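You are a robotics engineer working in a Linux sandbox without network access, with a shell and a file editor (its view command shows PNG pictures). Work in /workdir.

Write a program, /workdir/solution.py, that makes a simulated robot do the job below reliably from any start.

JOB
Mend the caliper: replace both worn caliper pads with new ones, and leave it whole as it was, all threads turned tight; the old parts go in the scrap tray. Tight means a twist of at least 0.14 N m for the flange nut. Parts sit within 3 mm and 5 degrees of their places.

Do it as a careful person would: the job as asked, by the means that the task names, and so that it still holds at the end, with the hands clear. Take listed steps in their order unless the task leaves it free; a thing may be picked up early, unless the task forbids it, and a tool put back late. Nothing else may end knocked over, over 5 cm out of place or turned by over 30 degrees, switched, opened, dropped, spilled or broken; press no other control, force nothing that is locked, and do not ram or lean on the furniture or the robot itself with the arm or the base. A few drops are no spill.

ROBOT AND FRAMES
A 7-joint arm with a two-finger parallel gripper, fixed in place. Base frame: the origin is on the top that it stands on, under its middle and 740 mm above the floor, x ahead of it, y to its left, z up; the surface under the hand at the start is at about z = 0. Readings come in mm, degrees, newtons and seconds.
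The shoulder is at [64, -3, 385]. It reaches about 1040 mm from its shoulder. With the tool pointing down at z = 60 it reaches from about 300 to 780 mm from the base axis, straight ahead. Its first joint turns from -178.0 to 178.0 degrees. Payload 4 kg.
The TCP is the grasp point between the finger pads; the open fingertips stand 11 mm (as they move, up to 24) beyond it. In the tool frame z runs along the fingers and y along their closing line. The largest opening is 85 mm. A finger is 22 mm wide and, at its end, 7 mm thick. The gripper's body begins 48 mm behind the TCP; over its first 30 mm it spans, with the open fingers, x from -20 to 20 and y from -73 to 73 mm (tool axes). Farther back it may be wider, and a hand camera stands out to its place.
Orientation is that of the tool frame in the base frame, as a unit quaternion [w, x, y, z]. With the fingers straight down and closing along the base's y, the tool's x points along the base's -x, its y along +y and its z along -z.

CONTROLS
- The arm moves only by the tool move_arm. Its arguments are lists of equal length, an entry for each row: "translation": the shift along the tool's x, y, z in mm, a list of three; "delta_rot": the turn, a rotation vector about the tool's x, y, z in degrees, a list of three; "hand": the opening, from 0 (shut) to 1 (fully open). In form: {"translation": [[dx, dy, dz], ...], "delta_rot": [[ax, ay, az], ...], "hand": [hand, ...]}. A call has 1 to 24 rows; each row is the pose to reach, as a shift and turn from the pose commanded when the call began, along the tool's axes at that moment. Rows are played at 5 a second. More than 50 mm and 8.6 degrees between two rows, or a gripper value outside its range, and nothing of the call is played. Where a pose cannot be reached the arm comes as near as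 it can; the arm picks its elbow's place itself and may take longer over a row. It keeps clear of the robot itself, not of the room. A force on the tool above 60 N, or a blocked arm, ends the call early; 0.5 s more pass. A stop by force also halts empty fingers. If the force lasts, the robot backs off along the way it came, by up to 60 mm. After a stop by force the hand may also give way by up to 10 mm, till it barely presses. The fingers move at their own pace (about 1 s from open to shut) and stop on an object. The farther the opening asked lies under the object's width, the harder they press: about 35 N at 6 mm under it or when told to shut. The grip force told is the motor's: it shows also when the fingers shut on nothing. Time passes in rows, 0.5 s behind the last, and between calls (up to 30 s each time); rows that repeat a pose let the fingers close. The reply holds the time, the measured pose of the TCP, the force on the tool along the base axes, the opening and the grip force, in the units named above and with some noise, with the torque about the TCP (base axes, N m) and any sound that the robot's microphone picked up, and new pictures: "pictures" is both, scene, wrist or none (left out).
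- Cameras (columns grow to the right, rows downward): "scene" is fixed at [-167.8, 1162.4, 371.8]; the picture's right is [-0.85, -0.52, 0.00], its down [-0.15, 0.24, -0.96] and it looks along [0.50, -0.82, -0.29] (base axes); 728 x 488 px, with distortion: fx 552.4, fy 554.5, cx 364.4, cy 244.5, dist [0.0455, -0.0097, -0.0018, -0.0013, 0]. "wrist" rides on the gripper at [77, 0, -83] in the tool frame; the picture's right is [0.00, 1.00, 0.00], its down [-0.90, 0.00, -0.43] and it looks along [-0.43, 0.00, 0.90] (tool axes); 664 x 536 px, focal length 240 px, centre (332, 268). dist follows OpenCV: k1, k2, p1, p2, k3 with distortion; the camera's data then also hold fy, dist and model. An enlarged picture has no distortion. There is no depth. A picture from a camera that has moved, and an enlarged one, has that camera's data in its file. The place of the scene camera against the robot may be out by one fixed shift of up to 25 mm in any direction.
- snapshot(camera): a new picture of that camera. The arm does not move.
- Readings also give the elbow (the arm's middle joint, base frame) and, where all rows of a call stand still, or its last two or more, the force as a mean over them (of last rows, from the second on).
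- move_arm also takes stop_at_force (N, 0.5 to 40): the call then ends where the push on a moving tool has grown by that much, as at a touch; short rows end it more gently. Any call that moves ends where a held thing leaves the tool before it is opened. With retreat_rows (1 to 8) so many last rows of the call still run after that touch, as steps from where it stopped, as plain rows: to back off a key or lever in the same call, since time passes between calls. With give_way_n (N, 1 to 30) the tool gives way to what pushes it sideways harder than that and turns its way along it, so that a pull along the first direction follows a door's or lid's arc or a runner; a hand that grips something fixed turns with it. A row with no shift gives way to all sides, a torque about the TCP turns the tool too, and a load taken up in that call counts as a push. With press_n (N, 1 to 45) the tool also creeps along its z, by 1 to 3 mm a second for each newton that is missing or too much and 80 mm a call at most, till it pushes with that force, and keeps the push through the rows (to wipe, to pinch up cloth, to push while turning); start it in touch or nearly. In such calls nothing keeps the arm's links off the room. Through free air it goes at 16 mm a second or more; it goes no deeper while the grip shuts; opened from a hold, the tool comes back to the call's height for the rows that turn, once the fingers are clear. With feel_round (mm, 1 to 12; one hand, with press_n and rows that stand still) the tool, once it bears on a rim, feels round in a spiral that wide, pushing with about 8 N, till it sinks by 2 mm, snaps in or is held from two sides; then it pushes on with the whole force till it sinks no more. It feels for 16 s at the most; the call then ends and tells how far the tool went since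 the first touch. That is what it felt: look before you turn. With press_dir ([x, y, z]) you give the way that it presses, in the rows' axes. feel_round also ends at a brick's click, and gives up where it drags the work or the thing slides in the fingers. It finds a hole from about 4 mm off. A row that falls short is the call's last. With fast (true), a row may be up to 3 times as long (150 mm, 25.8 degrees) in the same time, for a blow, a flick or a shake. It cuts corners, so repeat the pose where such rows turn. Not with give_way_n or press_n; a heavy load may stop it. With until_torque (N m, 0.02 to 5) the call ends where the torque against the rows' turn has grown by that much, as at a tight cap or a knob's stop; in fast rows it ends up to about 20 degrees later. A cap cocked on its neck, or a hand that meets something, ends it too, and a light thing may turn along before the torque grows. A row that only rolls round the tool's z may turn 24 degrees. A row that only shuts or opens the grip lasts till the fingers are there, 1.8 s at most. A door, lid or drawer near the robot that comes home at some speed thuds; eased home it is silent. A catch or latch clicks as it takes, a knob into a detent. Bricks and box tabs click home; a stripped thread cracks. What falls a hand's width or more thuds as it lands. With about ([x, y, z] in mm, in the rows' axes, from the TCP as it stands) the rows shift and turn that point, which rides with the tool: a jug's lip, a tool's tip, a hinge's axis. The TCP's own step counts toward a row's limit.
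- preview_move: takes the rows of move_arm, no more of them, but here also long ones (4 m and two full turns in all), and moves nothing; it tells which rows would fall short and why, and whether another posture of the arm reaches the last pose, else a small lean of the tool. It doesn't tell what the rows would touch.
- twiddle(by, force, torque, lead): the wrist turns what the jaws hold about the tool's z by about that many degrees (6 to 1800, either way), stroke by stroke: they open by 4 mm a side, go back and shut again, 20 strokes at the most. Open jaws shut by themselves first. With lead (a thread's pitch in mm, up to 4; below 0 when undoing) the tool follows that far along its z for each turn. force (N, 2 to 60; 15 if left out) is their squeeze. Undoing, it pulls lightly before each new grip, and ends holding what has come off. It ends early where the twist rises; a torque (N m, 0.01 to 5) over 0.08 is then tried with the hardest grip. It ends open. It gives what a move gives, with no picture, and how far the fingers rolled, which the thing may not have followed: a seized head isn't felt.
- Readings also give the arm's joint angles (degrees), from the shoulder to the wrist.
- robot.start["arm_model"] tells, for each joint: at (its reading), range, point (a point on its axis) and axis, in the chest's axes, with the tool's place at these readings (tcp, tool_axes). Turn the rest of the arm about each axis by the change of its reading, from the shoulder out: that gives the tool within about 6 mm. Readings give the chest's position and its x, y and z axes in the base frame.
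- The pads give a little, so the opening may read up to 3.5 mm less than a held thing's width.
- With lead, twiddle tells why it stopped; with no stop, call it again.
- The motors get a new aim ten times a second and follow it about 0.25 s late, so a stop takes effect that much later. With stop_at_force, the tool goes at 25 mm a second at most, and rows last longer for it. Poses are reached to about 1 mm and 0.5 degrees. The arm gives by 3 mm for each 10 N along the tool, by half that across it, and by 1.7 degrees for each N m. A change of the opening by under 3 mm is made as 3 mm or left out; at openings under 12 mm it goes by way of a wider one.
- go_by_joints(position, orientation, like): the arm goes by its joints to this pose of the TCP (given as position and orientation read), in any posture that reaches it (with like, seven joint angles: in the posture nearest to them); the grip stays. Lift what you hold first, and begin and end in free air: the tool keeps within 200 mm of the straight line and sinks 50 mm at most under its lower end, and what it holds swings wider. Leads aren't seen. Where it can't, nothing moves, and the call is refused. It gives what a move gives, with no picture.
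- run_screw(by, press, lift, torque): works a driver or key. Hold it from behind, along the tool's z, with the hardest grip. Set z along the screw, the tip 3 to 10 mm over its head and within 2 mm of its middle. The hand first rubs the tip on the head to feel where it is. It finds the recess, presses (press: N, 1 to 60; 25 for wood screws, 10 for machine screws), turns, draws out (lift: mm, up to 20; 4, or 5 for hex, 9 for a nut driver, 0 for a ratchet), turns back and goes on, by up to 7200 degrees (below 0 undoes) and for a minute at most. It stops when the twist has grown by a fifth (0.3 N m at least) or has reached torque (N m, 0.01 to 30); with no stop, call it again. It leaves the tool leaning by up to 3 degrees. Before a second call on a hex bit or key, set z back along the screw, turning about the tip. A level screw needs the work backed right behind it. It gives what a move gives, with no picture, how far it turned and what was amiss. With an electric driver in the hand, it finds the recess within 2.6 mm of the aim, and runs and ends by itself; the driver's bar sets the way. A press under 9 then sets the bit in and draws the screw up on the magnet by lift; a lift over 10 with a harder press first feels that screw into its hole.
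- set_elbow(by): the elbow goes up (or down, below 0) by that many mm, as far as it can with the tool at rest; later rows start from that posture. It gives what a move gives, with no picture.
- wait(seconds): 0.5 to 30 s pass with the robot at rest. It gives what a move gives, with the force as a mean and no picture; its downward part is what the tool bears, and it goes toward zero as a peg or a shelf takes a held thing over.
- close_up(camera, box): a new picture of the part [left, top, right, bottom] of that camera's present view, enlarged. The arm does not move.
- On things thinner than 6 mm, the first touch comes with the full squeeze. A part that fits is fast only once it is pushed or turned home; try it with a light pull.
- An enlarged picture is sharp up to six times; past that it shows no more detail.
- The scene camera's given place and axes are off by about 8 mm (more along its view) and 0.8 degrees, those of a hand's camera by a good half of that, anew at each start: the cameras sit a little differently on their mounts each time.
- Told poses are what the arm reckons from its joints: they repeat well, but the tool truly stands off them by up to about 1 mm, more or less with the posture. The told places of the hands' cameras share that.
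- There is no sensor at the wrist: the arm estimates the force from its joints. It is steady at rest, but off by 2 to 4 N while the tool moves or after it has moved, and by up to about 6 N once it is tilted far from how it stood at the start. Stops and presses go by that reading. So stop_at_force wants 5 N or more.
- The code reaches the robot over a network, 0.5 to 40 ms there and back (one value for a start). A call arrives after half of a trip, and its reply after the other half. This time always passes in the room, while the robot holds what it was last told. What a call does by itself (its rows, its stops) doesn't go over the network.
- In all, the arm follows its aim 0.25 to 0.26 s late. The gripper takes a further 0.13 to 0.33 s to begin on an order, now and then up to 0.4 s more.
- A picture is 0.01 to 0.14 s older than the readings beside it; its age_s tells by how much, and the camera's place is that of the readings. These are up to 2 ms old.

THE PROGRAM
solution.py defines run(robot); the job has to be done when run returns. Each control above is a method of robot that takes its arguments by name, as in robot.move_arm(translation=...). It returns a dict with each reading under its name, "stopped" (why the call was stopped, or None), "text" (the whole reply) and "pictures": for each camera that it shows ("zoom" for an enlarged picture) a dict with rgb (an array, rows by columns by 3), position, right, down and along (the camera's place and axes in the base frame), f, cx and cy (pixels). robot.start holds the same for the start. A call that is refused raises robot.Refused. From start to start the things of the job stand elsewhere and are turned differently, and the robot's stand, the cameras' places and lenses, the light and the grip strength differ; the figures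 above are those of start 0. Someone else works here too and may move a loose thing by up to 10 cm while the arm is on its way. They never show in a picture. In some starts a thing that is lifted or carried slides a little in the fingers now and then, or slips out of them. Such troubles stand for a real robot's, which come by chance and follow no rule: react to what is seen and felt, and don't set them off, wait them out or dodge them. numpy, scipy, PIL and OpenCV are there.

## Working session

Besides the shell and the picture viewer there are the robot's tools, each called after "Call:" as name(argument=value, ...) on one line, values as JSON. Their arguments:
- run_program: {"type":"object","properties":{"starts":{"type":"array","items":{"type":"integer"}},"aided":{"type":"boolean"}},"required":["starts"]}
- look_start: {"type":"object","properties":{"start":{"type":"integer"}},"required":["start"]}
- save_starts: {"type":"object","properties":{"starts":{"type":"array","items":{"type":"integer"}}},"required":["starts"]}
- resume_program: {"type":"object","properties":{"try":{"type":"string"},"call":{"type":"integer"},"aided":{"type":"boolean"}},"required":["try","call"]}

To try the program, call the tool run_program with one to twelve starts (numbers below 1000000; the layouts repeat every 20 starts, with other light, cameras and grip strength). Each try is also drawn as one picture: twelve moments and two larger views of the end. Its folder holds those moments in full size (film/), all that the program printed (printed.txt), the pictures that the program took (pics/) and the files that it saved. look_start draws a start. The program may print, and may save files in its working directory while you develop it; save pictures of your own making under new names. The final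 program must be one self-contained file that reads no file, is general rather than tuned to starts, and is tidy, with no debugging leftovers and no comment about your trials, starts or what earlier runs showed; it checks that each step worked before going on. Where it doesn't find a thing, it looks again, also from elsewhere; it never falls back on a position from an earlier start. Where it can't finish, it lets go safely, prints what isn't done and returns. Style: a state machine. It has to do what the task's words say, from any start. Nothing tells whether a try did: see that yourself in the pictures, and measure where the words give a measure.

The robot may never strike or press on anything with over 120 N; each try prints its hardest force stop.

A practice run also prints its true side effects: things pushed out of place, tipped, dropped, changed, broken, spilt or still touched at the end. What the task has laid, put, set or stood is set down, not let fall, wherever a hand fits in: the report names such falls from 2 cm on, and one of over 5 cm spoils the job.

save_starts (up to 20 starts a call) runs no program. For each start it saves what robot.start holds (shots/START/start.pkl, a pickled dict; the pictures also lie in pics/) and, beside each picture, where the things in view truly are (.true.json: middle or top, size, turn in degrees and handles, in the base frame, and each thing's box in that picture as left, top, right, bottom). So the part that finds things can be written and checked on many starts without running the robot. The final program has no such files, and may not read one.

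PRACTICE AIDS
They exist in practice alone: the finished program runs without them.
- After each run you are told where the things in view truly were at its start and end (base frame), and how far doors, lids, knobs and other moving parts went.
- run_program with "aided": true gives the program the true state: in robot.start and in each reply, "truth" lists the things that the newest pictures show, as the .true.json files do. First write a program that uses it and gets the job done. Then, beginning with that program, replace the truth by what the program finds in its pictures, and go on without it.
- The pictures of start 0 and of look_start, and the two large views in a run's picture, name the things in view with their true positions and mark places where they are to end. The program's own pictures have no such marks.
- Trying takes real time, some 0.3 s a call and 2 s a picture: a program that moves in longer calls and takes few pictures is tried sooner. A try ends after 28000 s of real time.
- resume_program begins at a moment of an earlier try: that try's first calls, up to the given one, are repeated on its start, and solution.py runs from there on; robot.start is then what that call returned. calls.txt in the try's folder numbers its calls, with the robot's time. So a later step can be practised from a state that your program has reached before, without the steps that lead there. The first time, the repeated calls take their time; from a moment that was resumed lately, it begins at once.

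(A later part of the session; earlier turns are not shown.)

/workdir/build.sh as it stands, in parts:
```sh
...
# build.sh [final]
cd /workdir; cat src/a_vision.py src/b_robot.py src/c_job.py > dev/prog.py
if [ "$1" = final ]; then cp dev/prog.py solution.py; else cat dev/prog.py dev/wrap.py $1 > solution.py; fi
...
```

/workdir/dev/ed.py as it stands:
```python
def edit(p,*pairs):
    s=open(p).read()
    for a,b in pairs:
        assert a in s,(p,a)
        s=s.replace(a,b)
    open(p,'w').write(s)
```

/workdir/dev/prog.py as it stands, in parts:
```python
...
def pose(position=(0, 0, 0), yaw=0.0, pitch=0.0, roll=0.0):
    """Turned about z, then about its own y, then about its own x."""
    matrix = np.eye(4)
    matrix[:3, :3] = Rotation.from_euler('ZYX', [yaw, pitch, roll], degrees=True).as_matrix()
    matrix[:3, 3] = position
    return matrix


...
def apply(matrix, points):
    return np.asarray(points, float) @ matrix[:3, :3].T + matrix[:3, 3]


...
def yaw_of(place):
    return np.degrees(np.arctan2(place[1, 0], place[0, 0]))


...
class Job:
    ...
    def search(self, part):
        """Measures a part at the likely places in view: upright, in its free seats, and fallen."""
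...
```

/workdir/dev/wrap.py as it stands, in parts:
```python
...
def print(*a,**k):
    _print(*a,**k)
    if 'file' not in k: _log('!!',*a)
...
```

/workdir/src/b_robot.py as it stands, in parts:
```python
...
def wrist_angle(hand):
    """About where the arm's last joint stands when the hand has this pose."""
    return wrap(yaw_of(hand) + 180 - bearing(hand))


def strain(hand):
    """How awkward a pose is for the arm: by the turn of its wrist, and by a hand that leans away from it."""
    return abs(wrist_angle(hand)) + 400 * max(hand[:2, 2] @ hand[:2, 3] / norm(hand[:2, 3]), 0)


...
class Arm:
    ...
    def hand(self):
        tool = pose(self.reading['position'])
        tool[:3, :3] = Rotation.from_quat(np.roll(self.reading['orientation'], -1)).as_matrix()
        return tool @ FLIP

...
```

```bash
cd /workdir && sed -n 1,564p src/a_vision.py
```

```text
"""Mends the brake caliper: nuts off, retainer off, worn pads to the scrap tray, new pads in, all back and tight.

Things are found by their colours and outlines in the hand camera's pictures, and measured by fitting their shapes
to the edges there. Lengths are in mm and angles in degrees. A pose is a 4 x 4 matrix in the base frame. The hand's
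frame is the tool's turned over: its fingers point along -z and close along y, and the camera rides on its -x side.
"""
from contextlib import suppress
from enum import Enum, auto
from functools import lru_cache
from itertools import islice
from operator import itemgetter
from typing import NamedTuple

import cv2
import numpy as np
from numpy.linalg import inv, norm
from scipy.ndimage import maximum_filter
from scipy.signal import correlate
from scipy.spatial import ConvexHull
from scipy.spatial.transform import Rotation


class Trouble(Exception):
    """A step did not work out."""


class NoWay(Trouble):
    """A part can't be brought where it is to go with any grip, or with the one that it is held in."""


# ---------------------------------------------------------------------------------------------------------- poses

def pose(position=(0, 0, 0), yaw=0.0, pitch=0.0, roll=0.0):
    """Turned about z, then about its own y, then about its own x."""
    matrix = np.eye(4)
    matrix[:3, :3] = Rotation.from_euler('ZYX', [yaw, pitch, roll], degrees=True).as_matrix()
    matrix[:3, 3] = position
    return matrix


def nudge(twist):
    """The pose of a shift and a small turn, given as a rotation vector."""
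    matrix = pose(twist[:3])
    matrix[:3, :3] = Rotation.from_rotvec(twist[3:], degrees=True).as_matrix()
    return matrix


def apply(matrix, points):
    return np.asarray(points, float) @ matrix[:3, :3].T + matrix[:3, 3]


def raised(place, height):
    return pose((0, 0, height)) @ place


def yaw_of(place):
    return np.degrees(np.arctan2(place[1, 0], place[0, 0]))


def lean(place, other=np.eye(4)):
    """The angle between the z axes of two poses."""
    return np.degrees(np.arccos(np.clip(place[:3, 2] @ other[:3, 2], -1, 1)))


def apart(place, other):
    return norm(place[:3, 3] - other[:3, 3])


def wrap(angle, period=360):
    return (angle + period / 2) % period - period / 2


# --------------------------------------------------------------------------------------------------------- shapes

def prism(outline, low, high, axis=2):
    """The corners of an outline that is drawn out along an axis."""
    return np.vstack([np.insert(np.array(outline, float), axis, end, axis=1) for end in (low, high)])


def oblong(left, right, near, far, chamfer=0.0):
    return [(x + i * chamfer * k, y + j * chamfer * (1 - k))
            for x, i in ((left, 1), (right, -1)) for y, j in ((near, 1), (far, -1)) for k in (0, 1)]


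def polygon(radius, sides=24, centre=(0, 0)):
    angles = np.arange(sides) * 2 * np.pi / sides
    return np.column_stack([np.cos(angles), np.sin(angles)]) * radius + centre


class Solid:
    """A convex piece with points along its edges and on its faces. One without a colour is only in the way."""

    def __init__(self, corners, colour=None, spacing=2.0, sharp=True):
        self.corners, self.colour = np.array(corners, float), colour
        hull = ConvexHull(self.corners)
        self.planes = np.unique(hull.equations.round(6), axis=0)
        normals, scatter = hull.equations[:, :3], np.random.default_rng(0)
        edges, faces = [], []
        for i, triangle in enumerate(self.corners[hull.simplices]):
            for k, j in enumerate(hull.neighbors[i]):
                if sharp and j > i and normals[i] @ normals[j] < 0.9999:
                    a, b = np.delete(triangle, k, axis=0)
                    count = int(np.ceil(norm(b - a) / spacing))
                    edges += [[a + (b - a) * (n + 0.5) / count, (b - a) / norm(b - a), normals[i], normals[j]]
                              for n in range(count)]
            area = norm(np.cross(triangle[1] - triangle[0], triangle[2] - triangle[0])) / 2
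            shares = scatter.dirichlet([1, 1, 1], int(area / (1.5 * spacing) ** 2 + scatter.random()))
            faces += [[point, normals[i]] for point in shares @ triangle]
        self.edges, self.faces = np.reshape(edges, (-1, 4, 3)), np.reshape(faces, (-1, 2, 3))

    def distance(self, points):
        """Roughly how far outside the points are."""
        return (points @ self.planes[:, :3].T + self.planes[:, 3]).max(axis=1)

    def hides(self, points, eye, margin):
        """Which of the points lie behind this piece, as seen from the eye."""
        height = points @ self.planes[:, :3].T + self.planes[:, 3] - margin
        rate = (eye - points) @ self.planes[:, :3].T
        crossing = -height / np.where(np.abs(rate) < 1e-9, 1e-9, rate)
        enter = np.where(rate <= -1e-9, crossing, 0).max(axis=1).clip(0)
        leave = np.where(rate > -1e-9, crossing, 1).min(axis=1).clip(None, 1)
        return enter < leave


class Shape:
    """The pieces of a thing. A bore along z is given by each of its rims: (x, y, z, radius)."""

    def __init__(self, *solids, bores=()):
        self.solids = solids
        self.corners = np.vstack([solid.corners for solid in solids])
        self.skin = np.vstack([points[:, 0] for solid in solids for points in (solid.edges, solid.faces)])
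        self.middle = (self.corners.min(axis=0) + self.corners.max(axis=0)) / 2
        self.edges, self.edge_colours = self._outer('edges', bores)
        self.faces, self.face_colours = self._outer('faces', bores)
        for x, y, z, radius in bores:
            face = (0, 0, np.sign(z - self.middle[2]))
            rim = [[(x + radius * c, y + radius * s, z), (-s, c, 0), face, (-c, -s, 0)] for c, s in polygon(1)]
            self.edges = np.vstack([self.edges, rim])
            self.edge_colours = np.append(self.edge_colours, [solids[0].colour] * len(rim))

    def _outer(self, kind, bores):
        """The edge or face points that no other piece covers, with their colours."""
        kept, colours = [], []
        for solid in self.solids:
            samples = getattr(solid, kind)
            keep = np.full(len(samples), solid.colour is not None)
            for other in self.solids:
                if other is not solid:
                    keep &= other.distance(samples[:, 0]) > 0.05
            for x, y, _, radius in bores:
                keep &= norm(samples[:, 0, :2] - (x, y), axis=1) > radius + 0.5
            kept.append(samples[keep])
            colours += [solid.colour] * keep.sum()
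        return np.vstack(kept), np.array(colours)

    def distance(self, points):
        return np.min([solid.distance(points) for solid in self.solids], axis=0)

    def travel(self, place, other):
        """The farthest that a corner goes from one pose to another."""
        return norm(apply(place, self.corners) - apply(other, self.corners), axis=1).max()


# The caliper's frame lies on the board under its middle: y along the studs, x toward the bleed nipple.
BOARD_TOP, TRAY_FLOOR = 12.0, 4.0
STUD_Y, THREAD_TRAVEL, THREAD_PITCH = 70.0, 9.0, 1.5
SLOT_X, SLOT_Z, RETAINER_Z, NUT_Z = 20.4, 28.0, 79.0, 87.0
NUT_FLATS, NUT_FLANGE, NUT_HEIGHT = 17.0, 21.6, 10.8
RETAINER_WIDTH, RETAINER_THICKNESS = 22.0, 9.0
TAB_WIDTH, PAD_THICKNESS, PAD_HEIGHT = 28.0, 5.0, 44.0


def caliper_shape():
    solids = [Solid(prism(oblong(-59.8, 59.8, -99.8, 99.8), 0, 9.3), 'blue', 3),
              Solid(prism(oblong(-5.8, 5.8, -46.7, 46.7), 30, 69.4), 'grey'),
              Solid(prism(polygon(5, 6, (32, -42)), 70, 93))]
    for s in (-1, 1):
        wall = [(23.2, 9), (23.2, 69.6), (24.8, 74), (38.1, 74), (44, 65.8), (44, 9)]
        end = [(57.5, 9), (57.5, 73.9), (80, 73.9), (86, 65.8), (86, 9)]
        stud = (0, s * STUD_Y)
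        solids += [Solid(prism(np.multiply(wall, (s, 1)), -56.6, 56.6, axis=1), 'grey', 3),
                   Solid(prism(np.multiply(end, (s, 1)), -35.6, 35.6, axis=0), 'grey', 3),
                   Solid(prism(oblong(-16.7, 16.7, s * 49.4, s * 55.8), 30, 73.5), 'grey'),
                   Solid(prism(polygon(10.1, 24, stud), 70, RETAINER_Z), 'grey'),
                   Solid([*prism(polygon(4.9, 16, stud), 75, 101), *prism(polygon(4.1, 16, stud), 76, 101.8)], 'grey')]
        solids += [Solid(prism(polygon(23, 12, (y, 44)), s * 40, s * 58, axis=0), spacing=6) for y in (-26, 26)]
    return Shape(*solids)


def pad_shape(colour, lining):
    """The frame lies in the middle of the backing's lower edge, with the lining toward +x."""
    return Shape(Solid(prism(oblong(-55, 55, 0, 44, 3.9), -2.5, 2.5, axis=0), colour),
                 Solid(prism(oblong(-14, 14, 35, 66, 3), -2.5, 2.5, axis=0), colour),
                 Solid(prism(oblong(-48, 48, 1, 43, 3), 0, 2.5 + lining, axis=0), 'grey'))


def tray_shape():
    """The frame lies under the tray's middle."""
    walls = [oblong(s * 82, s * 85, -82, 82) for s in (-1, 1)] + [oblong(-77, 77, s * 87, s * 90) for s in (-1, 1)]
    return Shape(Solid(prism(oblong(-84, 84, -89, 89, 6), 0, TRAY_FLOOR), 'red', 5),
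                 *[Solid(prism(wall, 1, 30), 'red', 5) for wall in walls])


CALIPER, TRAY = caliper_shape(), tray_shape()
NEW_PAD, WORN_PAD = pad_shape('green', 11), pad_shape('rust', 3)
STAND = Shape(*[Solid(prism(oblong(x, x + 5, -40, 40), 0, 14), spacing=10) for x in (-8.5, 14.5)])
RETAINER = Shape(Solid(prism(oblong(-11.1, 11.1, -83, 83, 5.1), 1, 8), 'yellow'),
                 Solid(prism(oblong(-13, 13, -42, 42), -5.8, -1), spacing=6),
                 Solid(prism(oblong(-10, 10, -38, 38), -6, -5), 'grey', sharp=False),
                 bores=[(0, s * STUD_Y, 8, 5.2) for s in (-1, 1)])
NUT = Shape(Solid(prism(polygon(9.8, 6)[:, ::-1], 0.5, NUT_HEIGHT), 'steel', 1.2),
            Solid(prism(polygon(NUT_FLANGE / 2), 0, 1.7), 'steel', 1.5),
            bores=[(0, 0, z, 5.2) for z in (0, NUT_HEIGHT)])
FINGER = Shape(*[Solid(prism(oblong(-11, 11, 0, 37, 2.5), low, high, axis=1), 'grey', 1)
                 for low, high in ((0, 1.45), (1.6, 6.7))])


def tip_depth(gap):
    """How far the fingertips stand beyond the TCP; they swing on links."""
    return np.sqrt(57.15 ** 2 - (gap / 2 - 5.8) ** 2) - 32.85


@lru_cache(maxsize=None)
def hand_shape(gap):
    """The room that the fingers, their links, the body and the camera take up."""
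    side, tip = gap / 2, -tip_depth(gap)
    solids = [Solid(prism(oblong(-38, 38, -42, 42, 14), 74, 220), spacing=8),
              Solid(prism(oblong(-20, 20, -30, 30), 48, 80), spacing=8)]
    for s in (-1, 1):
        finger = [(side + 3, tip + 8), (side + 13, tip + 8), (side + 26, tip + 36), (side + 3, tip + 40)]
        links = [(side + 2, tip + 34), (side + 20, tip + 30), (52 + side / 2, 50), (52 + side / 2, 78), (4, 62)]
        solids += [Solid(prism(oblong(-11, 11, s * (side - 1), s * (side + 7)), tip, tip + 37), spacing=3),
                   Solid(prism(np.multiply(finger, (s, 1)), -9, 9, axis=0), spacing=4),
                   Solid(prism(np.multiply(links, (s, 1)), -20, 20, axis=0), spacing=6)]
    return Shape(*solids)


CAMERA_HOUSING = Shape(Solid(prism(oblong(-105, -35, -25, 25), 70, 125), spacing=8))
BOARD = Shape(Solid(prism(oblong(-110, 170, -360, 360), -100, 0), spacing=100),
              Solid(prism(oblong(-900, 900, -900, 900), -100, -BOARD_TOP), spacing=300))
LEAFLET = Shape(Solid(prism([(184, -12), (325, 260), (400, -12)], -285, 285, axis=1), spacing=50))


# ------------------------------------------------------------------------------------------------------- pictures

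# Each colour is a stretch in the plane of log(red / green) and log(blue / green): its two ends and its breadth.
COLOURS = {
    'grey': ((-0.03, 0.04), (0.01, -0.03), 0.06),
    'steel': ((-0.05, 0.06), (0.02, -0.06), 0.06),
    'blue': ((-0.06, 0.08), (-0.25, 0.30), 0.06),
    'wood': ((0.06, -0.12), (0.12, -0.23), 0.06),
    'rust': ((0.19, -0.18), (0.24, -0.29), 0.07),
    'red': ((0.33, -0.02), (0.80, -0.03), 0.10),
    'green': ((-0.21, -0.21), (-0.56, -0.23), 0.14),
    'yellow': ((0.00, -0.46), (0.18, -1.20), 0.14),
}
SHINY = ('rust', 'yellow')


def likeness(rgb, colour):
    """How well white-balanced pixels match a colour, from 0 to 1."""
    first, last, breadth = (np.array(entry) for entry in COLOURS[colour])
    tint = np.log((rgb[..., ::2] + 8) / (rgb[..., 1:2] + 8)) - first
    share = (tint @ (last - first) / norm(last - first) ** 2).clip(0, 1)
    return 1 / (1 + (norm(tint - share[..., None] * (last - first), axis=-1) / breadth) ** 4)


def likenesses(rgb, colours):
    """The same with a colour for each row of pixels. Shiny things also pass where glare has bleached them."""
    match = np.zeros(rgb.shape[:-1])
    for colour in set(colours):
        pixels = rgb[colours == colour]
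        glare = np.clip((pixels.max(axis=-1) - 230) / 25, 0, 0.8) * (colour in SHINY)
        match[colours == colour] = np.maximum(likeness(pixels, colour), glare)
    return match


def camera_pose(picture):
    camera = pose(picture['position'])
    axes = np.column_stack([picture[axis] for axis in ('right', 'down', 'along')])
    camera[:3, :3] = Rotation.from_matrix(axes).as_matrix()
    return camera


class View:
    """A picture with its camera. Things in it are given as pairs of a shape and a pose."""

    def __init__(self, picture, camera, white, hand=None, gap=None):
        self.image = cv2.GaussianBlur(np.float32(picture['rgb'] * max(white) / white).clip(0, 255), (0, 0), 0.7)
        self.focal, self.centre = picture['f'], np.array([picture['cx'], picture['cy']]) - 0.5
        self.camera, self.hand, self.gap = camera, hand, gap

    def project(self, points):
        local = apply(inv(self.camera), points)
        return local[..., :2] / local[..., 2:].clip(1) * self.focal + self.centre

    def sample(self, pixels):
        grid = np.float32(pixels).reshape(len(pixels), -1, 2)
        found = cv2.remap(self.image, grid, None, cv2.INTER_LINEAR, borderMode=cv2.BORDER_REPLICATE)
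        return found.reshape(pixels.shape[:-1] + (3,))

    def shows(self, points, others=(), own=None):
        """Which points are in the picture, and not behind the hand, other things or the thing they belong to."""
        pixels = self.project(points)
        shown = ((pixels > 3) & (pixels < np.array(self.image.shape[1::-1]) - 4)).all(axis=1)
        screens = [(*thing, 0.3) for thing in others] + ([(*own, -0.05)] if own else [])
        if self.hand is not None and not (own and own[0] is FINGER):
            screens.append((hand_shape(round(self.gap)), self.hand, -0.4))
        for shape, place, margin in screens:
            local, eye = apply(inv(place), points), apply(inv(place), self.camera[:3, 3])
            for solid in shape.solids:
                shown[shown] = ~solid.hides(local[shown], eye, margin)
        return shown

    def faces(self, shape, place, others=()):
        """The points of a thing's faces that can be seen, with the colours that they should have."""
        points, normals = apply(place, shape.faces[:, 0]), shape.faces[:, 1] @ place[:3, :3].T
        sight = self.camera[:3, 3] - points
        keep = (normals * sight).sum(axis=1) > 0.15 * norm(sight, axis=1)
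        keep[keep] = self.shows(points[keep], others, (shape, place))
        return points[keep], shape.face_colours[keep]


def likeliest_caliper(view):
    """The pose, of all within the arm's reach, at which the colours in a view are most like the whole caliper's."""
    probes = {'blue': [(x, y, 9) for x in (-52, 52) for y in range(-90, 91, 20)],
              'grey': [(x, y, 72) for x in (-32, 32) for y in range(-75, 76, 15)],
              'yellow': [(0, y, NUT_Z) for y in range(-50, 51, 10)],
              'wood': [(x, y, 0) for x, y in polygon(1) * (105, 135)]}
    spots = np.mgrid[-700:701:8, -700:701:8, BOARD_TOP:BOARD_TOP + 1].reshape(3, -1).T
    spots = spots[(np.abs(norm(spots, axis=1) - 500) < 200) & view.shows(spots)]
    yaws = range(-90, 90, 10)
    scores = np.ones((len(yaws), len(spots)))
    for colour, points in probes.items():
        chart = cv2.blur(np.float32(likeness(view.image, colour)), (3, 3))
        for row, yaw in zip(scores, yaws):
            pixels = np.float32(view.project(spots[:, None] + apply(pose(yaw=yaw), points)))
            row *= cv2.remap(chart, pixels, None, cv2.INTER_NEAREST).mean(axis=1) + (0.5 if colour in SHINY else 0.1)
    turn, spot = np.unravel_index(scores.argmax(), scores.shape)
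    return pose(spots[spot], yaws[turn])


def likely_places(view, shape, postures, frame):
    """Where a shape in one of some postures has its upper edges on a view's edges, round a frame: the best first."""
    pitch, colour = max(np.ptp(shape.corners, axis=0).max() / 55, 1.5), shape.solids[0].colour
    grid = np.mgrid[-200:200:pitch, -420:420:pitch, :1][..., 0].transpose(1, 2, 0)
    shown = view.shows(apply(frame, grid.reshape(-1, 3))).reshape(grid.shape[:2])

    @lru_cache(maxsize=None)
    def edges_at(height):
        """The edges near the shape's colour, as seen on a level: complex numbers at twice their angle."""
        rgb = view.sample(view.project(apply(raised(frame, height), grid)))
        slopes = np.tensordot((1, 1j), np.gradient(np.log(rgb + 20), axis=(0, 1)), axes=1)
        near = cv2.dilate(likenesses(rgb, np.full(len(rgb), colour)), np.ones((5, 5)))
        edges = np.square(slopes).sum(axis=2) / (np.square(np.abs(slopes)).sum(axis=2) + 0.01)
        return np.complex64(edges * shown * (0.2 + 0.8 * near))

    best, owner = np.zeros(shown.shape), np.zeros(shown.shape, int)
    for index, posture in enumerate(postures):
        points = apply(posture, shape.edges[:, 0])
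        tangent, first, second = (shape.edges[:, 1:] @ posture[:3, :3].T).transpose(1, 0, 2)
        upper, levels, score = (first[:, 2] > 0.9) != (second[:, 2] > 0.9), 4 * np.round(points[:, 2] / 4), 0
        for height in np.unique(levels[upper]):
            here, stencil = upper & (levels == height), np.zeros((91, 91), np.complex64)
            cells = np.round(points[here, :2] / pitch).astype(int) + 45
            np.add.at(stencil, tuple(cells.T), -np.square(tangent[here, :2] @ (1, 1j)))
            score = score + correlate(edges_at(height), stencil, 'same', 'fft').real / upper.sum()
        owner[score > best], best = index, np.maximum(best, score)
    peaks = sorted(zip(*np.nonzero((best == maximum_filter(best, 7)) & (best > 0.15))), key=lambda cell: -best[cell])
    return [frame @ pose(grid[cell]) @ postures[owner[cell]] for cell in peaks]


def likely_poses(views, shape, spot, others):
    """Where a shape, in any attitude near a spot, has its faces on their colours in some views: the best first."""
    pitch, size, corner = 3, (70, 70, 56), np.array([*(spot[:2] - 105), -9])
    grid = corner + pitch * np.indices(size).reshape(3, -1).T
    free = np.pad(np.ones(np.subtract(size, 2), bool), 1).ravel()
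    for other, place in others:
        free &= other.distance(apply(inv(place), grid)) > -2
    colours, colour_of = np.unique(shape.face_colours[::5], return_inverse=True)
    points, normals = shape.faces[::5, 0] - shape.middle, shape.faces[::5, 1]
    charts, decoys = [], [thing for thing in others if thing[0] in (shape, LEAFLET)]
    for view in views:
        rgb = view.sample(view.project(grid).reshape(size[0], -1, 2)).reshape(-1, 3)
        unclaimed = view.shows(grid, others) & view.shows(2 * grid - view.camera[:3, 3], decoys)
        telling = {'grey': 0.1, 'steel': np.clip(4 * (rgb.mean(axis=1) / np.median(view.image) - 1.1), 0, 1)}
        gains = [likeness(rgb, colour) * (0.5 + telling.get(colour, 1)) - 0.5 for colour in colours]
        charts.append(np.multiply(gains, free & unclaimed))

    def merit(turns, spots):
        cells = np.round((turns @ points.T + (spots - corner)[..., None]) / pitch).astype(int)
        cells = np.ravel_multi_index(tuple(cells.transpose(1, 0, 2)), size, mode='clip')
        total = free[cells] - 1.0
        for view, chart in zip(views, charts):
            sight = np.einsum('ni,nij->nj', view.camera[:3, 3] - spots, turns)
            total += (sight / norm(sight, axis=1, keepdims=True) @ normals.T).clip(0) * chart[colour_of, cells]
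        return total.sum(axis=1)

    chance = np.random.default_rng(0)
    turns, spots = Rotation.random(6000, chance).as_matrix(), corner + chance.uniform(30, (180, 180, 130), (6000, 3))
    merits = merit(turns, spots)
    for stride in np.geomspace(20, 1, 100):
        steps = chance.normal(0, stride, (2, *spots.shape))
        trial = Rotation.from_rotvec(steps[0], degrees=True).as_matrix() @ turns, spots + steps[1] / 2
        better = (trial_merits := merit(*trial)) > merits
        turns[better], spots[better], merits[better] = trial[0][better], trial[1][better], trial_merits[better]
        fittest = np.argsort(-merits)[:int(0.96 * len(merits))]
        turns, spots, merits = turns[fittest], spots[fittest], merits[fittest]
    places = []
    for turn, middle in zip(turns, spots):
        place = pose(middle - turn @ shape.middle)
        place[:3, :3] = turn
        if all(shape.travel(place, other) > 10 for other in places):
            places.append(place)
    return places


# -------------------------------------------------------------------------------------------------------- fitting

class Trace:
    """The edges of a picture that lie within reach of the visible edges of a shape."""

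    def __init__(self, view, shape, place, reach, others=()):
        points = apply(place, shape.edges[:, 0])
        tangent, first, second = (shape.edges[:, 1:] @ place[:3, :3].T).transpose(1, 0, 2)
        sight = view.camera[:3, 3] - points
        sight /= norm(sight, axis=1, keepdims=True)
        facing = np.stack([(first * sight).sum(axis=1), (second * sight).sum(axis=1)])
        outline = facing.min(axis=0) < 0.02
        keep = (facing.max(axis=0) > 0.06) & (outline | ((first * second).sum(axis=1) < 0.85))
        keep &= np.abs((tangent * sight).sum(axis=1)) < 0.95
        keep[keep] = view.shows(points[keep], others, (shape, place))
        across = np.cross(tangent[keep], sight[keep])
        outward = np.copysign(1, (across * (first + second)[keep]).sum(axis=1, keepdims=True))
        self.points, self.outline = points[keep], outline[keep]
        self.across = across * outward / norm(across, axis=1, keepdims=True)
        self.offsets = self.strengths = self.pixel = np.zeros((0, 1))
        if keep.any():
            self._search(view, shape.edge_colours[keep], reach)

    def _search(self, view, colours, reach):
        """Finds the steps in colour across each edge point, and weighs them by the colours on their two sides."""
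        pixels = view.project(self.points)
        stride = (view.project(self.points + 0.1 * self.across) - pixels) / 0.1
        self.pixel = 1 / norm(stride, axis=1, keepdims=True)
        rung, ladder = np.maximum(reach / 10, 0.7 * self.pixel), np.arange(-14, 15)
        rgb = view.sample(pixels[:, None] + (rung * ladder)[..., None] * stride[:, None])
        contrast = norm(rgb[:, 2:] - rgb[:, :-2], axis=2) / (norm(rgb[:, 2:] + rgb[:, :-2], axis=2) / 2 + 60)
        before, here, after = contrast[:, 1:-3], contrast[:, 2:-2], contrast[:, 3:-1]
        peak = (here > before) & (here >= after)
        self.offsets = rung * (ladder[3:-3] + peak * (after - before) / np.maximum(2 * here - before - after, 1e-6) / 2)
        match = likenesses(rgb, colours)
        inside, outside = match[:, :-6], match[:, 6:]
        gate = np.where(self.outline[:, None], inside * (1 - 0.6 * outside), 0.4 * inside * outside)
        self.strengths = peak * gate * here ** 2 / (here ** 2 + 0.06 ** 2)

    def rates(self, frame):
        """How far each point moves across its edge for a twist that is given in this frame."""
        points, across = apply(inv(frame), self.points), self.across @ frame[:3, :3]
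        return np.hstack([across, np.radians(np.cross(points, across))])

    def pull(self, moved, width):
        """Where the picture's edges draw each point once it has moved so far, and how strongly."""
        width = np.maximum(width, 0.7 * self.pixel)
        near = self.strengths * np.exp(-0.5 * ((self.offsets - moved[:, None]) / width) ** 2)
        total = near.sum(axis=1)
        return (near * self.offsets).sum(axis=1) / (total + 1e-9), total / (total + 0.15)


def settle(terms, slack, so_far, reach):
    """The twist that brings traces, each with its rates, onto the edges; slack is how far it is likely to go."""
    stiffness, twist = 1 / np.square(slack), np.zeros(len(slack))
    for width in np.geomspace(reach / 2, reach / 5, 6):
        matrix, vector = np.diag(stiffness), -stiffness * so_far
        for trace, rates in terms:
            offsets, weights = trace.pull(rates @ twist, width)
            matrix += rates.T @ (rates * weights[:, None])
            vector += rates.T @ (weights * offsets)
        twist = np.linalg.solve(matrix, vector)
    return twist


# How far a thing is likely to be from a guess: along x, y and z, and about them.
LEVEL = (20, 20, 0.05, 0.02, 0.02, 20)
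LOOSE = (10, 10, 8, 15, 15, 10)
SEATED = (2.5, 2.5, 2.5, 0.5, 0.5, 1)
CLAMPED = (2, 2, 0.15, 0.02, 0.02, 0.5)
THREADED = (0.2, 0.2, 5, 0.02, 0.02, 20)
GRIPPED = (4, 0.3, 4, 0.4, 8, 0.4)
PINCHED = (1.2, 0.3, 4, 0.4, 3, 0.4)


def upright(shape, place):
    """A level frame in the middle of a thing, with y along it."""
    return pose(apply(place, shape.middle), yaw_of(place @ pose(yaw=90)) - 90)


def fit(shape, place, views, slack, reach, others=(), pivot=None):
    """Moves a shape from a guess onto the edges in the views, about its middle or about a pivot."""
    pivot, so_far = upright(shape, place) if pivot is None else pivot, np.zeros(6)
    for stage in [r for r in (16, 8, 4, 4, 2, 2, 1, 1) if r <= reach]:
        traces = [Trace(view, shape, place, stage, others) for view in views]
        twist = settle([(trace, trace.rates(pivot)) for trace in traces], slack, so_far, stage)
        place, pivot = pivot @ nudge(twist) @ inv(pivot) @ place, pivot @ pose(twist[:3])
        so_far += twist
    return place


def agreement(shape, place, views, others=()):
    """How well the views show a thing at a pose, from 0 to 1: by its edges and by its colours."""
    edges, colours = [], []
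    for view in views:
        trace = Trace(view, shape, place, 1, others)
        edges += list(trace.pull(np.zeros(len(trace.points)), 0.5)[1])
        points, wanted = view.faces(shape, place, others)
        if len(points):
            colours += list(likenesses(view.sample(view.project(points)), wanted))
    return np.sum(edges) / max(len(edges), 40) * np.sum(colours) / max(len(colours), 10)


def best_fit(shape, guesses, views, slack, reach, others=(), pivot=None):
    """Fits from each guess, then hops on from the best while that gives a better one: its agreement and its pose."""
    strides = np.diag([2 * reach] * 3 + list(slack[3:]))[np.array(slack) >= 3]
    score, best = 0.0, guesses[0]
    for _ in range(6):
        places = [fit(shape, guess, views, slack, reach, others, pivot) for guess in guesses]
        scores = [agreement(shape, place, views, others) for place in places]
        if max(scores, default=0) <= 1.05 * score:
            break
        score, best = max(scores), places[np.argmax(scores)]
        frame = upright(shape, best) if pivot is None else pivot
        guesses = [frame @ nudge(way * stride) @ inv(frame) @ best for stride in strides for way in (-1, 1)]
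    return score, best


def calibrate(views, finger_views, caliper):
    """Corrects the views' cameras till the caliper stands still in them and the fingers are where they must be.

    The unknowns are a twist of the camera on its mount, one of the caliper, and the arm's own error at each view.
    Returns the correction, as a pose in the frame of the camera as told, and the caliper's pose.
    """
    mount, so_far = np.eye(4), np.zeros(12 + 3 * len(views))
    for stage, reach in enumerate((16, 8, 8, 4, 4, 2, 2, 4, 2, 2, 1, 1, 1)):
        with_fingers = stage > 6
        things, terms = [(CALIPER, caliper), (RETAINER, raised(caliper, RETAINER_Z))], []
        for view, own in zip(views, np.eye(len(views))):
            for thing, other in (things, things[::-1]):
                trace = Trace(view, *thing, reach, [other])
                rates = [-trace.rates(view.camera), trace.rates(caliper), np.kron(own, -trace.across)]
                terms.append((trace, np.hstack(rates)))
        for view in finger_views * with_fingers:
            for turn in (0, 180):
                finger = view.hand @ pose(yaw=turn) @ pose((0, view.gap / 2, -tip_depth(view.gap)))
                trace = Trace(view, FINGER, finger, reach)
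                terms.append((trace, np.pad(-trace.rates(view.camera), ((0, 0), (0, len(so_far) - 6)))))
        slack = [6, 6, 6, 0.3, 0.3, 0.3, 20, 20, 1 if with_fingers else 0.02, 0.002, 0.002, 20] + [0.4] * 3 * len(views)
        twist = settle(terms, slack, so_far, reach)
        so_far += twist
        mount, caliper = mount @ nudge(twist[:6]), caliper @ nudge(twist[6:12])
        for view in views + finger_views:
            view.camera = view.camera @ nudge(twist[:6])
        for view, error in zip(views, twist[12:].reshape(-1, 3)):
            view.camera = pose(error) @ view.camera
    return mount, caliper
```

```bash
cd /workdir && cat dev/t18.py; cat dev/t30.py; cat dev/x13.py; cat dev/x11.py; grep -h "lower short" runs/06[2458]*/log.txt | wc -l
```

```text
"""planner on the saved scenes"""
import sys,time
from pv import *
scenes=pickle.load(open('scenes.pkl','rb'))
class R: start=pickle.load(open('/workdir/shots/0/start.pkl','rb'))
def job_of(sc):
    j=Job.__new__(Job); j.arm=Arm(R); j.caliper=sc['caliper']; j.grip=None
    j.tray,j.retainer=Part(TRAYS),Part(RETAINERS); j.nuts,j.worn,j.new=([Part(k),Part(k)] for k in (NUTS,WORN_PADS,NEW_PADS))
    pool={'tray':[j.tray],'ret':[j.retainer],'nut':list(j.nuts),'worn':list(j.worn),'new':list(j.new)}
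    j.stands=[(STAND,b) for a,b in sc['others'] if a=='stand']
    for a,b in sc['others']:
        if a in pool: pool[a].pop(0).place=b
    j.part=pool[sc['kind']][0]; j.part.place=sc['place']; return j
def attempt(j,seats,frame):
    part=j.part; seats=[s._replace(place=frame@s.place) for s in seats]
    seats=[s for s in seats if s.depth or j.room(apply(s.place,part.shape.skin),part)>-.5]
    t=time.time()
    try: g,s=j.plan(part,seats)
    except NoWay:
        best=max(((j.room(apply(part.place@g.place,hand_shape(g.opening).skin),part),i) for i,g in enumerate(part.kind.grips) if lean(part.place@g.place)<55),default=None)
        return f'NOWAY best room {best and (round(best[0],1),best[1])} {time.time()-t:.0f}s'
    return f'grip {six(g.place@pose((0,0,-tip_depth(g.width))))} w{g.width} o{g.opening} lean {lean(part.place@g.place):.0f}>{lean(s.entry@g.place):.0f} tilt {lean(s.tilt):.0f} {time.time()-t:.0f}s'
if __name__=='__main__':
  for key,sc in scenes.items():
    if len(sys.argv)>1 and not key[0].startswith(sys.argv[1]): continue
    j=job_of(sc); k=sc['kind']; print(key,k,six(inv(j.caliper)@sc['place']))
    if k=='worn':
        toward=np.degrees(np.arctan2(*(j.caliper[:3,3]-j.tray.middle)[1::-1]))
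        print('    tray',attempt(j,TRAY_SEATS,pose(j.tray.place[:3,3],toward+wrap(yaw_of(j.tray.place)-toward,90))))
    if k=='new': print('    seat',attempt(j,j.free_seats(j.part),j.caliper))
    print('    park',attempt(j,j.part.kind.parks,j.caliper))
"""coverage of nut grips round the caliper"""
from t18 import *
e=pics('064_start112')[51]; f=e['fits'][-1]
sc=dict(kind='nut',place=f[1],others=f[3],caliper=e['caliper'])
base=FLAT_GRIPS+CORNER_GRIPS+FLANGE_GRIPS
def leaning(pitches,play=13,yaws=range(30,360,60)):
    return [grip_at((0,0,1.5+9*np.sin(np.radians(abs(p)))),NUT_FLATS+2*(y%60!=30),y,p,play=play) for y in yaws for p in pitches]
SETS={'base':base,'l35':leaning((35,-35)),'l45':leaning((45,-45)),
 'fl30':[grip_at(apply(pose((0,0,0.8),yaw,p),(0,0,-3)),NUT_FLANGE,yaw,p,play=9) for yaw in range(30,360,60) for p in (142,-142)],
 'end':[grip_at((0,0,5.4),10.8,yaw,roll=r,play=10) for yaw in range(0,360,30) for r in (90,-90)],
 'end15':[grip_at((0,0,5.4),10.8,yaw,roll=r,play=10) for yaw in range(0,360,15) for r in (90,-90)],
 'fl15':[grip_at(apply(pose((0,0,0.8),yaw,p),(0,0,-3)),NUT_FLANGE,yaw,p,play=9) for yaw in range(0,360,15) for p in (68,-68,142,-142)],
 'flhi':[grip_at(apply(pose((0,0,0.8),yaw,p),(0,0,-1)),NUT_FLANGE,yaw,p,play=9) for yaw in range(0,360,60) for p in (60,-60,150,-150)]}
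rng=np.random.default_rng(0); j=job_of(sc); part=j.part
for name,pitch in (('up',0),('down',180),('side',105)):
    res=[]
    while len(res)<100:
        spot=rng.uniform((-90,-130),(90,130)); p=None
        for floor in (0,9.4):
            q=j.caliper@resting(NUT,spot,rng.uniform(0,360),pitch,floor)
            if j.room(apply(q,NUT.skin),part)>-.3 and (floor==0 or (np.abs(spot)<(58,98)).all()): p=q; break
        if p is None or (np.abs(spot)<(40,80)).all(): continue
        part.place=p
        res.append((spot,[any(j.hand_fits(p@g.place,g,part) for g in G) for G in SETS.values()]))
    A=np.array([r[1] for r in res])
    print(name,{k:int((A[:,0]|A[:,i]).sum()) for i,k in enumerate(SETS)},'all',A.any(1).sum(),'of',len(A))
    print('   left',[r[0].round().tolist() for r in res if not any(r[1])],flush=True)
_n=[0]; _rng=[None]; _undone=[False]; _steps=[0]
def _choose2(self):
    nut=self.part=self.nuts[0]; _steps[0]+=1
    if _rng[0] is None: _rng[0]=np.random.default_rng(int(abs(self.caliper[0,3])*1e4))
    rng=_rng[0]
    if not _undone[0]:
        if nut.thread is not Thread.FREE: return State.UNDO_NUT
        _undone[0]=True
    if _steps[0]>9: _print('TOO MANY STEPS'); return State.DONE
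    if self.fitted(nut) and not self.grip:
        if _n[0]>=3: _print('REACHED'); return State.DONE
        _n[0]+=1; _steps[0]=0
        self.take(nut,[s._replace(place=self.caliper@s.place) for s in NUT_PARKS[:1]])
        share=rng.uniform(0,1.5); x,y=np.array([0,-70])+min(share,1)*np.array([112,-40])
        h=rng.uniform(112,130) if share<1 else rng.uniform(30,120)
        hand=pose(apply(self.caliper,(x,y,h)),yaw_of(self.arm.hand)+rng.uniform(-20,20),rng.uniform(-15,15),rng.uniform(-8,8))
        self.travel(hand@pose((0,0,20)))
        with suppress(Trouble): self.arm.set_fingers(self.arm.gap+6)
        with suppress(Trouble): self.arm.set_fingers(0)
        raise Trouble(f'INJECTED at {x:.0f} {y:.0f} {h:.0f}')
    return State.INSTALL
Job.choose=_choose2
MOST_TROUBLES=12
_last=[None,0]
def print(*a,**k):
    if 'file' in k: return _print(*a,**k)
    _log('!!',*a); _last[1]=_last[1]+1 if a==_last[0] else 0; _last[0]=a
    if _last[1]<2: _print(*a,**k)
    if _last[1]>=2: _J[0].troubles=99
_pull=Arm.pull; _lower=Arm.lower; _seen=set(); _P=0.4; _rng=[None]
def _chance(key):
    if _rng[0] is None: _rng[0]=np.random.default_rng(int(abs(_J[0].caliper[0,3])*1e4))
    if key in _seen: return False
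    _seen.add(key); return _rng[0].random()<_P
def _release(self,what,h):
    rng=_rng[0]; d=rng.uniform(-1.5,1.5,2); a=rng.uniform(-2,2)
    t=pose((*d,0))@self.hand; t[:3,:3]=pose(yaw=a)[:3,:3]@t[:3,:3]; self.go(t,stop_at_force=10)
    with suppress(Trouble): self.set_fingers(self.gap+6)
    with suppress(Trouble): self.set_fingers(0)
    raise Trouble(f'INJECTED {what} {_J[0].part.kind.name} {h:.0f}')
def _drop(self,height):
    part=_J[0].part
    if not _chance((id(part),'take',part.slack is LEVEL)): return _pull(self,height)
    h=_rng[0].uniform(30,58) if part.kind is WORN_PADS else _rng[0].uniform(10,45); _pull(self,h)
    _release(self,'take',h)
def _drop2(self,target,depth=0.0,beyond=0.0):
    job=_J[0]
    if beyond!=8 or not _chance((id(job.part),'put',depth>0)): return _lower(self,target,depth,beyond)
    h=depth+_rng[0].uniform(5,30); self.go(raised(target,h))
    _release(self,'put',h)
Arm.pull=_drop; Arm.lower=_drop2
MOST_TROUBLES=22
def _stop(self):
    if all(map(self.fitted,self.nuts+self.new)) and not self.grip and all(self.thread_left(n)<7.8 for n in self.nuts): _print('REACHED'); return State.DONE
    return _choose(self)
_choose=Job.choose; Job.choose=_stop
_last=[None,0]
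def print(*a,**k):
    if 'file' in k: return _print(*a,**k)
    _log('!!',*a); _last[1]=_last[1]+1 if a==_last[0] else 0; _last[0]=a
    if _last[1]<2 and 'INJECTED' not in a[0]: _print(*a,**k)
    if _last[1]>=3: _J[0].troubles=99
MOST_STEPS=45
165
```

```bash
cd /workdir && cat > dev/t31.py <<'E'
import glob,re,numpy as np,sys
sys.path.insert(0,'dev')
from prog import *
rows=[]
for f in sorted(glob.glob('runs/*/log.txt')):
    cal=None
    for l in open(f):
        m=re.search(r'mount .* caliper \[([^\]]*)\]',l)
        if m: c=np.array(m.group(1).split(),float); cal=pose(c[:3],*c[3:]) if len(c)==6 else None
        m=re.search(r'lower short (\S+) .* hand \[([^\]]*)\].* q \[([^\]]*)\]',l)
        if m and cal is not None:
            h=np.array(m.group(2).split(),float)
            if len(h)<6: continue
            for turn in (0,180):
                H=cal@pose(yaw=turn)@pose(h[:3],*h[3:])
                x,y,z=(apply(H,(0,0,309.5))-(64,-3,385))/735.3
                if turn==0: rows.append((norm((x,y,max(z,0))),float(m.group(1)),f[5:-8],h.round().tolist(),m.group(3),round(yaw_of(cal))))
rows.sort(key=lambda r:r[0])
seen={}
for r in rows:
    seen[r[2]]=seen.get(r[2],0)+1
    if r[0]<.44 and seen[r[2]]<3: print(f'{r[0]:.3f}',*r[1:])
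print(len(rows))
E
python3 dev/t31.py | head -70
```

```text
0.355 0.7 033_start65 [-45.0, -230.0, 74.0, -90.0, 0.0, 0.0]  48  40  -2 142 -31  -2  72 0
0.356 0.4 055_start161 [-45.0, -229.0, 73.0, -90.0, 0.0, 0.0]  50  40   1 142  16  -2  25 0
0.358 0.0 057_start161 [-44.0, -229.0, 73.0, -90.0, -0.0, 0.0]  50  40   0 141  15  -1  26 0
0.360 0.2 068_start117 [100.0, -152.0, 27.0, -172.0, 38.0, 0.0] 108  76  47 139  14 -33 -98 0
0.367 6.6 068_start112 [102.0, -159.0, 33.0, -135.0, 38.0, -0.0] -103  -65 -152  137   10  -55  -36 0
0.368 6.5 068_start112 [104.0, -159.0, 33.0, -135.0, 38.0, 0.0] -102  -65 -151  136   11  -55  -37 0
0.369 0.1 068_start117 [98.0, -151.0, 27.0, -174.0, 38.0, -0.0]  111   77   48  138   17  -30 -105 0
0.369 0.7 068_start115 [101.0, -156.0, 26.0, -150.0, 39.0, 0.0]  47  64 -12 136 -26 -61   3 0
0.370 0.5 068_start115 [106.0, -160.0, 26.0, -120.0, 38.0, 0.0]  23  64 -15 136   9 -51  27 0
0.373 -0.1 054_start157 [30.0, -236.0, 86.0, -98.0, 0.0, 0.0]  42  37  -4 139  30   4   7 0
0.374 -0.1 053_start143 [-43.0, -234.0, 73.0, 90.0, -0.0, 0.0]   63   40    0  139   -4    1 -149 0
0.375 -0.1 045_start1013 [30.0, -230.0, 73.0, -90.0, 0.0, 0.0]  45  40  -1 139  30   1  14 0
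0.376 0.2 055_start173 [31.0, -230.0, 73.0, -90.0, 0.0, 0.0]  45  40  -1 139  12   1  33 0
0.378 0.2 053_start143 [-44.0, -230.0, 73.0, 90.0, -0.0, 0.0]   64   40    0  139   -1    1 -153 0
0.378 -0.6 046_start113 [30.0, -230.0, 72.0, -90.0, 0.0, -0.0]  44  40  -1 138  27   2  18 0
0.378 4.6 068_start118 [100.0, -157.0, 31.0, -150.0, 37.0, 0.0]  39  64 -22 135 -32 -62  14 0
0.378 -0.2 067_start117 [113.0, -215.0, 26.0, 90.0, -35.0, 0.0] -22  71 -39 134  -7 -17 -78 0
0.379 -0.0 063_start1026 [-46.0, -230.0, 73.0, -90.0, -0.0, 0.0]  64  40   0 139  14   2  12 0
0.379 0.4 032_start66 [-44.0, -230.0, 73.0, -90.0, 0.0, -0.0]  64  40   0 139  -7   2  34 0
0.379 -0.1 066_start117 [112.0, -214.0, 26.0, -89.0, 35.0, 0.0] -17  68 -32 134  19 -17  76 0
0.379 0.6 046_start117 [30.0, -231.0, 74.0, -90.0, -0.0, -0.0]  44  40  -2 138  28   2  17 0
0.379 -0.0 032_start66 [-46.0, -230.0, 73.0, -90.0, -0.0, 0.0]  65  40   1 139  -7   2  32 0
0.379 0.0 053_start153 [30.0, -230.0, 73.0, -90.0, 0.0, -0.0]  44  40  -1 138  15   2  30 0
0.380 0.4 053_start140 [25.0, -229.0, 51.0, 180.0, 22.0, -1.0]   96   59   47  139   48  -25 -118 0
0.380 0.4 033_start63 [-44.0, -230.0, 73.0, -90.0, -0.0, 0.0]  67  40   3 139 -44   3  69 0
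0.380 -0.9 032_start73 [28.0, -229.0, 72.0, -90.0, -0.0, -0.0]  47  40   2 138 -37   3  82 0
0.380 0.2 033_start97 [30.0, -230.0, 73.0, -90.0, 0.0, -0.0]  45  40   0 138  -8   2  53 0
0.380 0.1 058_start186 [-45.0, -229.0, 73.0, 90.0, 0.0, 0.0]   64   40    0  139    0    2 -154 0
0.380 -0.0 054_start157 [31.0, -231.0, 73.0, -90.0, -0.0, 0.0]  45  40  -1 138  15   2  30 0
0.380 -0.6 065_start117 [-11.0, -76.0, 125.0, -150.0, 30.0, 0.0]  135   72   82  141 -106   47   45 0
0.380 0.8 057_start173 [31.0, -229.0, 74.0, -90.0, -0.0, 0.0]  44  40  -2 138  31   2  13 0
0.381 -0.2 057_start163 [-45.0, -230.0, 73.0, -90.0, -0.0, -0.0]  64  40   0 138  11   2  15 0
0.381 -0.0 057_start173 [31.0, -230.0, 73.0, -90.0, -0.0, -0.0]  45  40  -1 138  15   2  30 0
0.381 -0.2 032_start73 [29.0, -229.0, 73.0, -90.0, -0.0, 0.0]  48  40   3 138 -36   3  81 0
0.381 0.6 032_start77 [30.0, -230.0, 74.0, -90.0, -0.0, 0.0]  47  40   1 138  -9   2  53 0
0.381 -0.3 053_start140 [25.0, -228.0, 50.0, -180.0, 22.0, -0.0]   93   57   41  139   39  -21 -108 0
0.381 -0.4 046_start117 [29.0, -230.0, 72.0, -90.0, -0.0, -0.0]  44  40  -2 138  27   3  17 0
0.383 0.1 033_start93 [30.0, -230.0, 73.0, -90.0, -0.0, -0.0]  45  40  -1 138  12   3  32 0
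0.383 -0.2 053_start153 [36.0, -233.0, 87.0, -100.0, 0.0, -0.0]  43  37  -2 138  11   6  24 0
0.387 -0.3 067_start117 [112.0, -163.0, 26.0, -90.0, 38.0, 0.0] -13  72 -38 133   8 -21  83 0
0.404 -0.1 054_start153 [112.0, -314.0, 21.0, 118.0, 0.0, -0.0]  23  50   1 134   7  -4 -92 0
0.408 0.3 046_start119 [-46.0, -230.0, 73.0, -90.0, 0.0, 0.0]  54  40  -2 135  15   5  20 0
0.409 -0.3 058_start179 [-45.0, -230.0, 73.0, -90.0, 0.0, -0.0]  54  40  -2 134  14   6  20 0
0.409 0.5 055_start171 [-44.0, -230.0, 73.0, -90.0, 0.0, 0.0]  54  40  -2 134  15   5  20 0
0.410 -0.1 032_start67 [-45.0, -230.0, 73.0, -90.0, 0.0, -0.0]  58  40   4 134 -25   6  59 0
0.411 0.4 058_start167 [-45.0, -230.0, 73.0, -90.0, 0.0, -0.0]  53  40  -3 134  15   6  20 0
0.411 0.2 045_start1019 [-45.0, -230.0, 73.0, -90.0, 0.0, -0.0]  53  40  -3 134  15   6  20 0
0.411 -0.2 034_start79 [-44.0, -230.0, 73.0, 90.0, -0.0, -0.0]  92  52  53 136 -82  39 -64 0
0.412 -0.3 045_start1011 [-44.0, -229.0, 73.0, -90.0, 0.0, -0.0]  54  40  -2 134  15   6  20 0
0.412 0.1 057_start160 [-46.0, -230.0, 73.0, -90.0, -0.0, 0.0]  54  40  -2 134  15   6  20 0
0.412 0.4 049_start120 [-45.0, -230.0, 73.0, -90.0, -0.0, 0.0]  54  40  -2 134  14   6  20 0
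0.412 0.1 057_start171 [-45.0, -230.0, 73.0, -90.0, -0.0, -0.0]  54  40  -2 134  14   6  20 0
0.412 -0.5 033_start76 [-44.0, -230.0, 72.0, -90.0, -0.0, -0.0]  61  40   7 134 -38   7  72 0
0.413 -0.1 045_start1018 [-45.0, -230.0, 73.0, -90.0, -0.0, -0.0]  53  40  -3 134  14   6  20 0
0.413 -0.1 032_start67 [-45.0, -229.0, 73.0, -90.0, -0.0, 0.0]  59  40   4 134 -24   6  58 0
0.413 1.0 058_start175 [-45.0, -230.0, 74.0, -90.0, -0.0, 0.0]  54  40  -2 134  13   6  22 0
0.413 0.4 058_start176 [-46.0, -230.0, 73.0, -90.0, -0.0, -0.0]  54  40  -3 134  15   6  19 0
0.415 -0.0 049_start124 [169.0, -249.0, 42.0, -137.0, 27.0, -9.0]  16  55 -19 132   4 -28  18 0
0.415 -0.7 066_start112 [112.0, -213.0, 26.0, -91.0, 35.0, 0.0]   1  67 -33 130   9 -23  67 0
0.418 2.2 065_start116 [1.0, -84.0, 125.0, -90.0, 34.0, 0.0]  20  47 -35 132   0 -18  49 0
0.419 0.4 067_start112 [113.0, -214.0, 27.0, 90.0, -35.0, 0.0]   -1   68  -36  129    2  -21 -104 0
0.421 2.2 065_start115 [1.0, -83.0, 125.0, -90.0, 34.0, -0.0]  20  47 -36 132  -1 -17  50 0
0.423 0.4 068_start118 [102.0, -197.0, 27.0, -95.0, 38.0, 0.0] -13  72 -40 128   1 -19  84 0
0.425 -9.2 049_start133 [111.0, -282.0, 53.0, -152.0, -0.0, -0.0]  27  44  -1 132   9   4  -9 0
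0.425 0.4 050_start133 [112.0, -279.0, 27.0, -151.0, 0.0, 0.0]  29  49   0 132   7   0  -7 0
0.425 1.9 049_start133 [112.0, -281.0, 29.0, -152.0, -0.0, 0.0]  28  48   0 132   5   0  -5 0
0.426 0.1 046_start101 [30.0, -230.0, 73.0, -90.0, 0.0, 0.0]  36  40  -4 132  22   8  29 0
0.426 -1.0 054_start153 [115.0, -280.0, 82.0, -152.0, 0.0, -0.0]  34  39   8 132 -30  10  30 0
0.427 0.5 058_start186 [30.0, -230.0, 73.0, -90.0, 0.0, 0.0]  50  40  -3 132  14   8  24 0
0.427 0.7 033_start65 [30.0, -230.0, 74.0, 90.0, -0.0, -0.0]  77  54  56 133 -80  43 -50 0
```

```bash
cd /workdir && cp -r src /tmp/src_068 && python3 - <<'E'
import sys; sys.path.insert(0,'dev')
from ed import edit
edit('src/b_robot.py',('''    """How awkward a pose is for the arm: by the turn of its wrist, and by a hand that leans away from it."""
    return abs(wrist_angle(hand)) + 400 * max(hand[:2, 2] @ hand[:2, 3] / norm(hand[:2, 3]), 0)
''','''    """How awkward a pose is for the arm: by the turn of its wrist, and by a hand that leans out, or in and close."""
    outward = hand[:2, 2] @ hand[:2, 3] / norm(hand[:2, 3])
    cramped = max(420 - norm(apply(hand, (0, 0, 310))[:2]), 0)
    return abs(wrist_angle(hand)) + max(400 * outward, -5 * cramped * outward)
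'''))
E
./build.sh dev/x14.py
```

```text
1540 dev/prog.py
```

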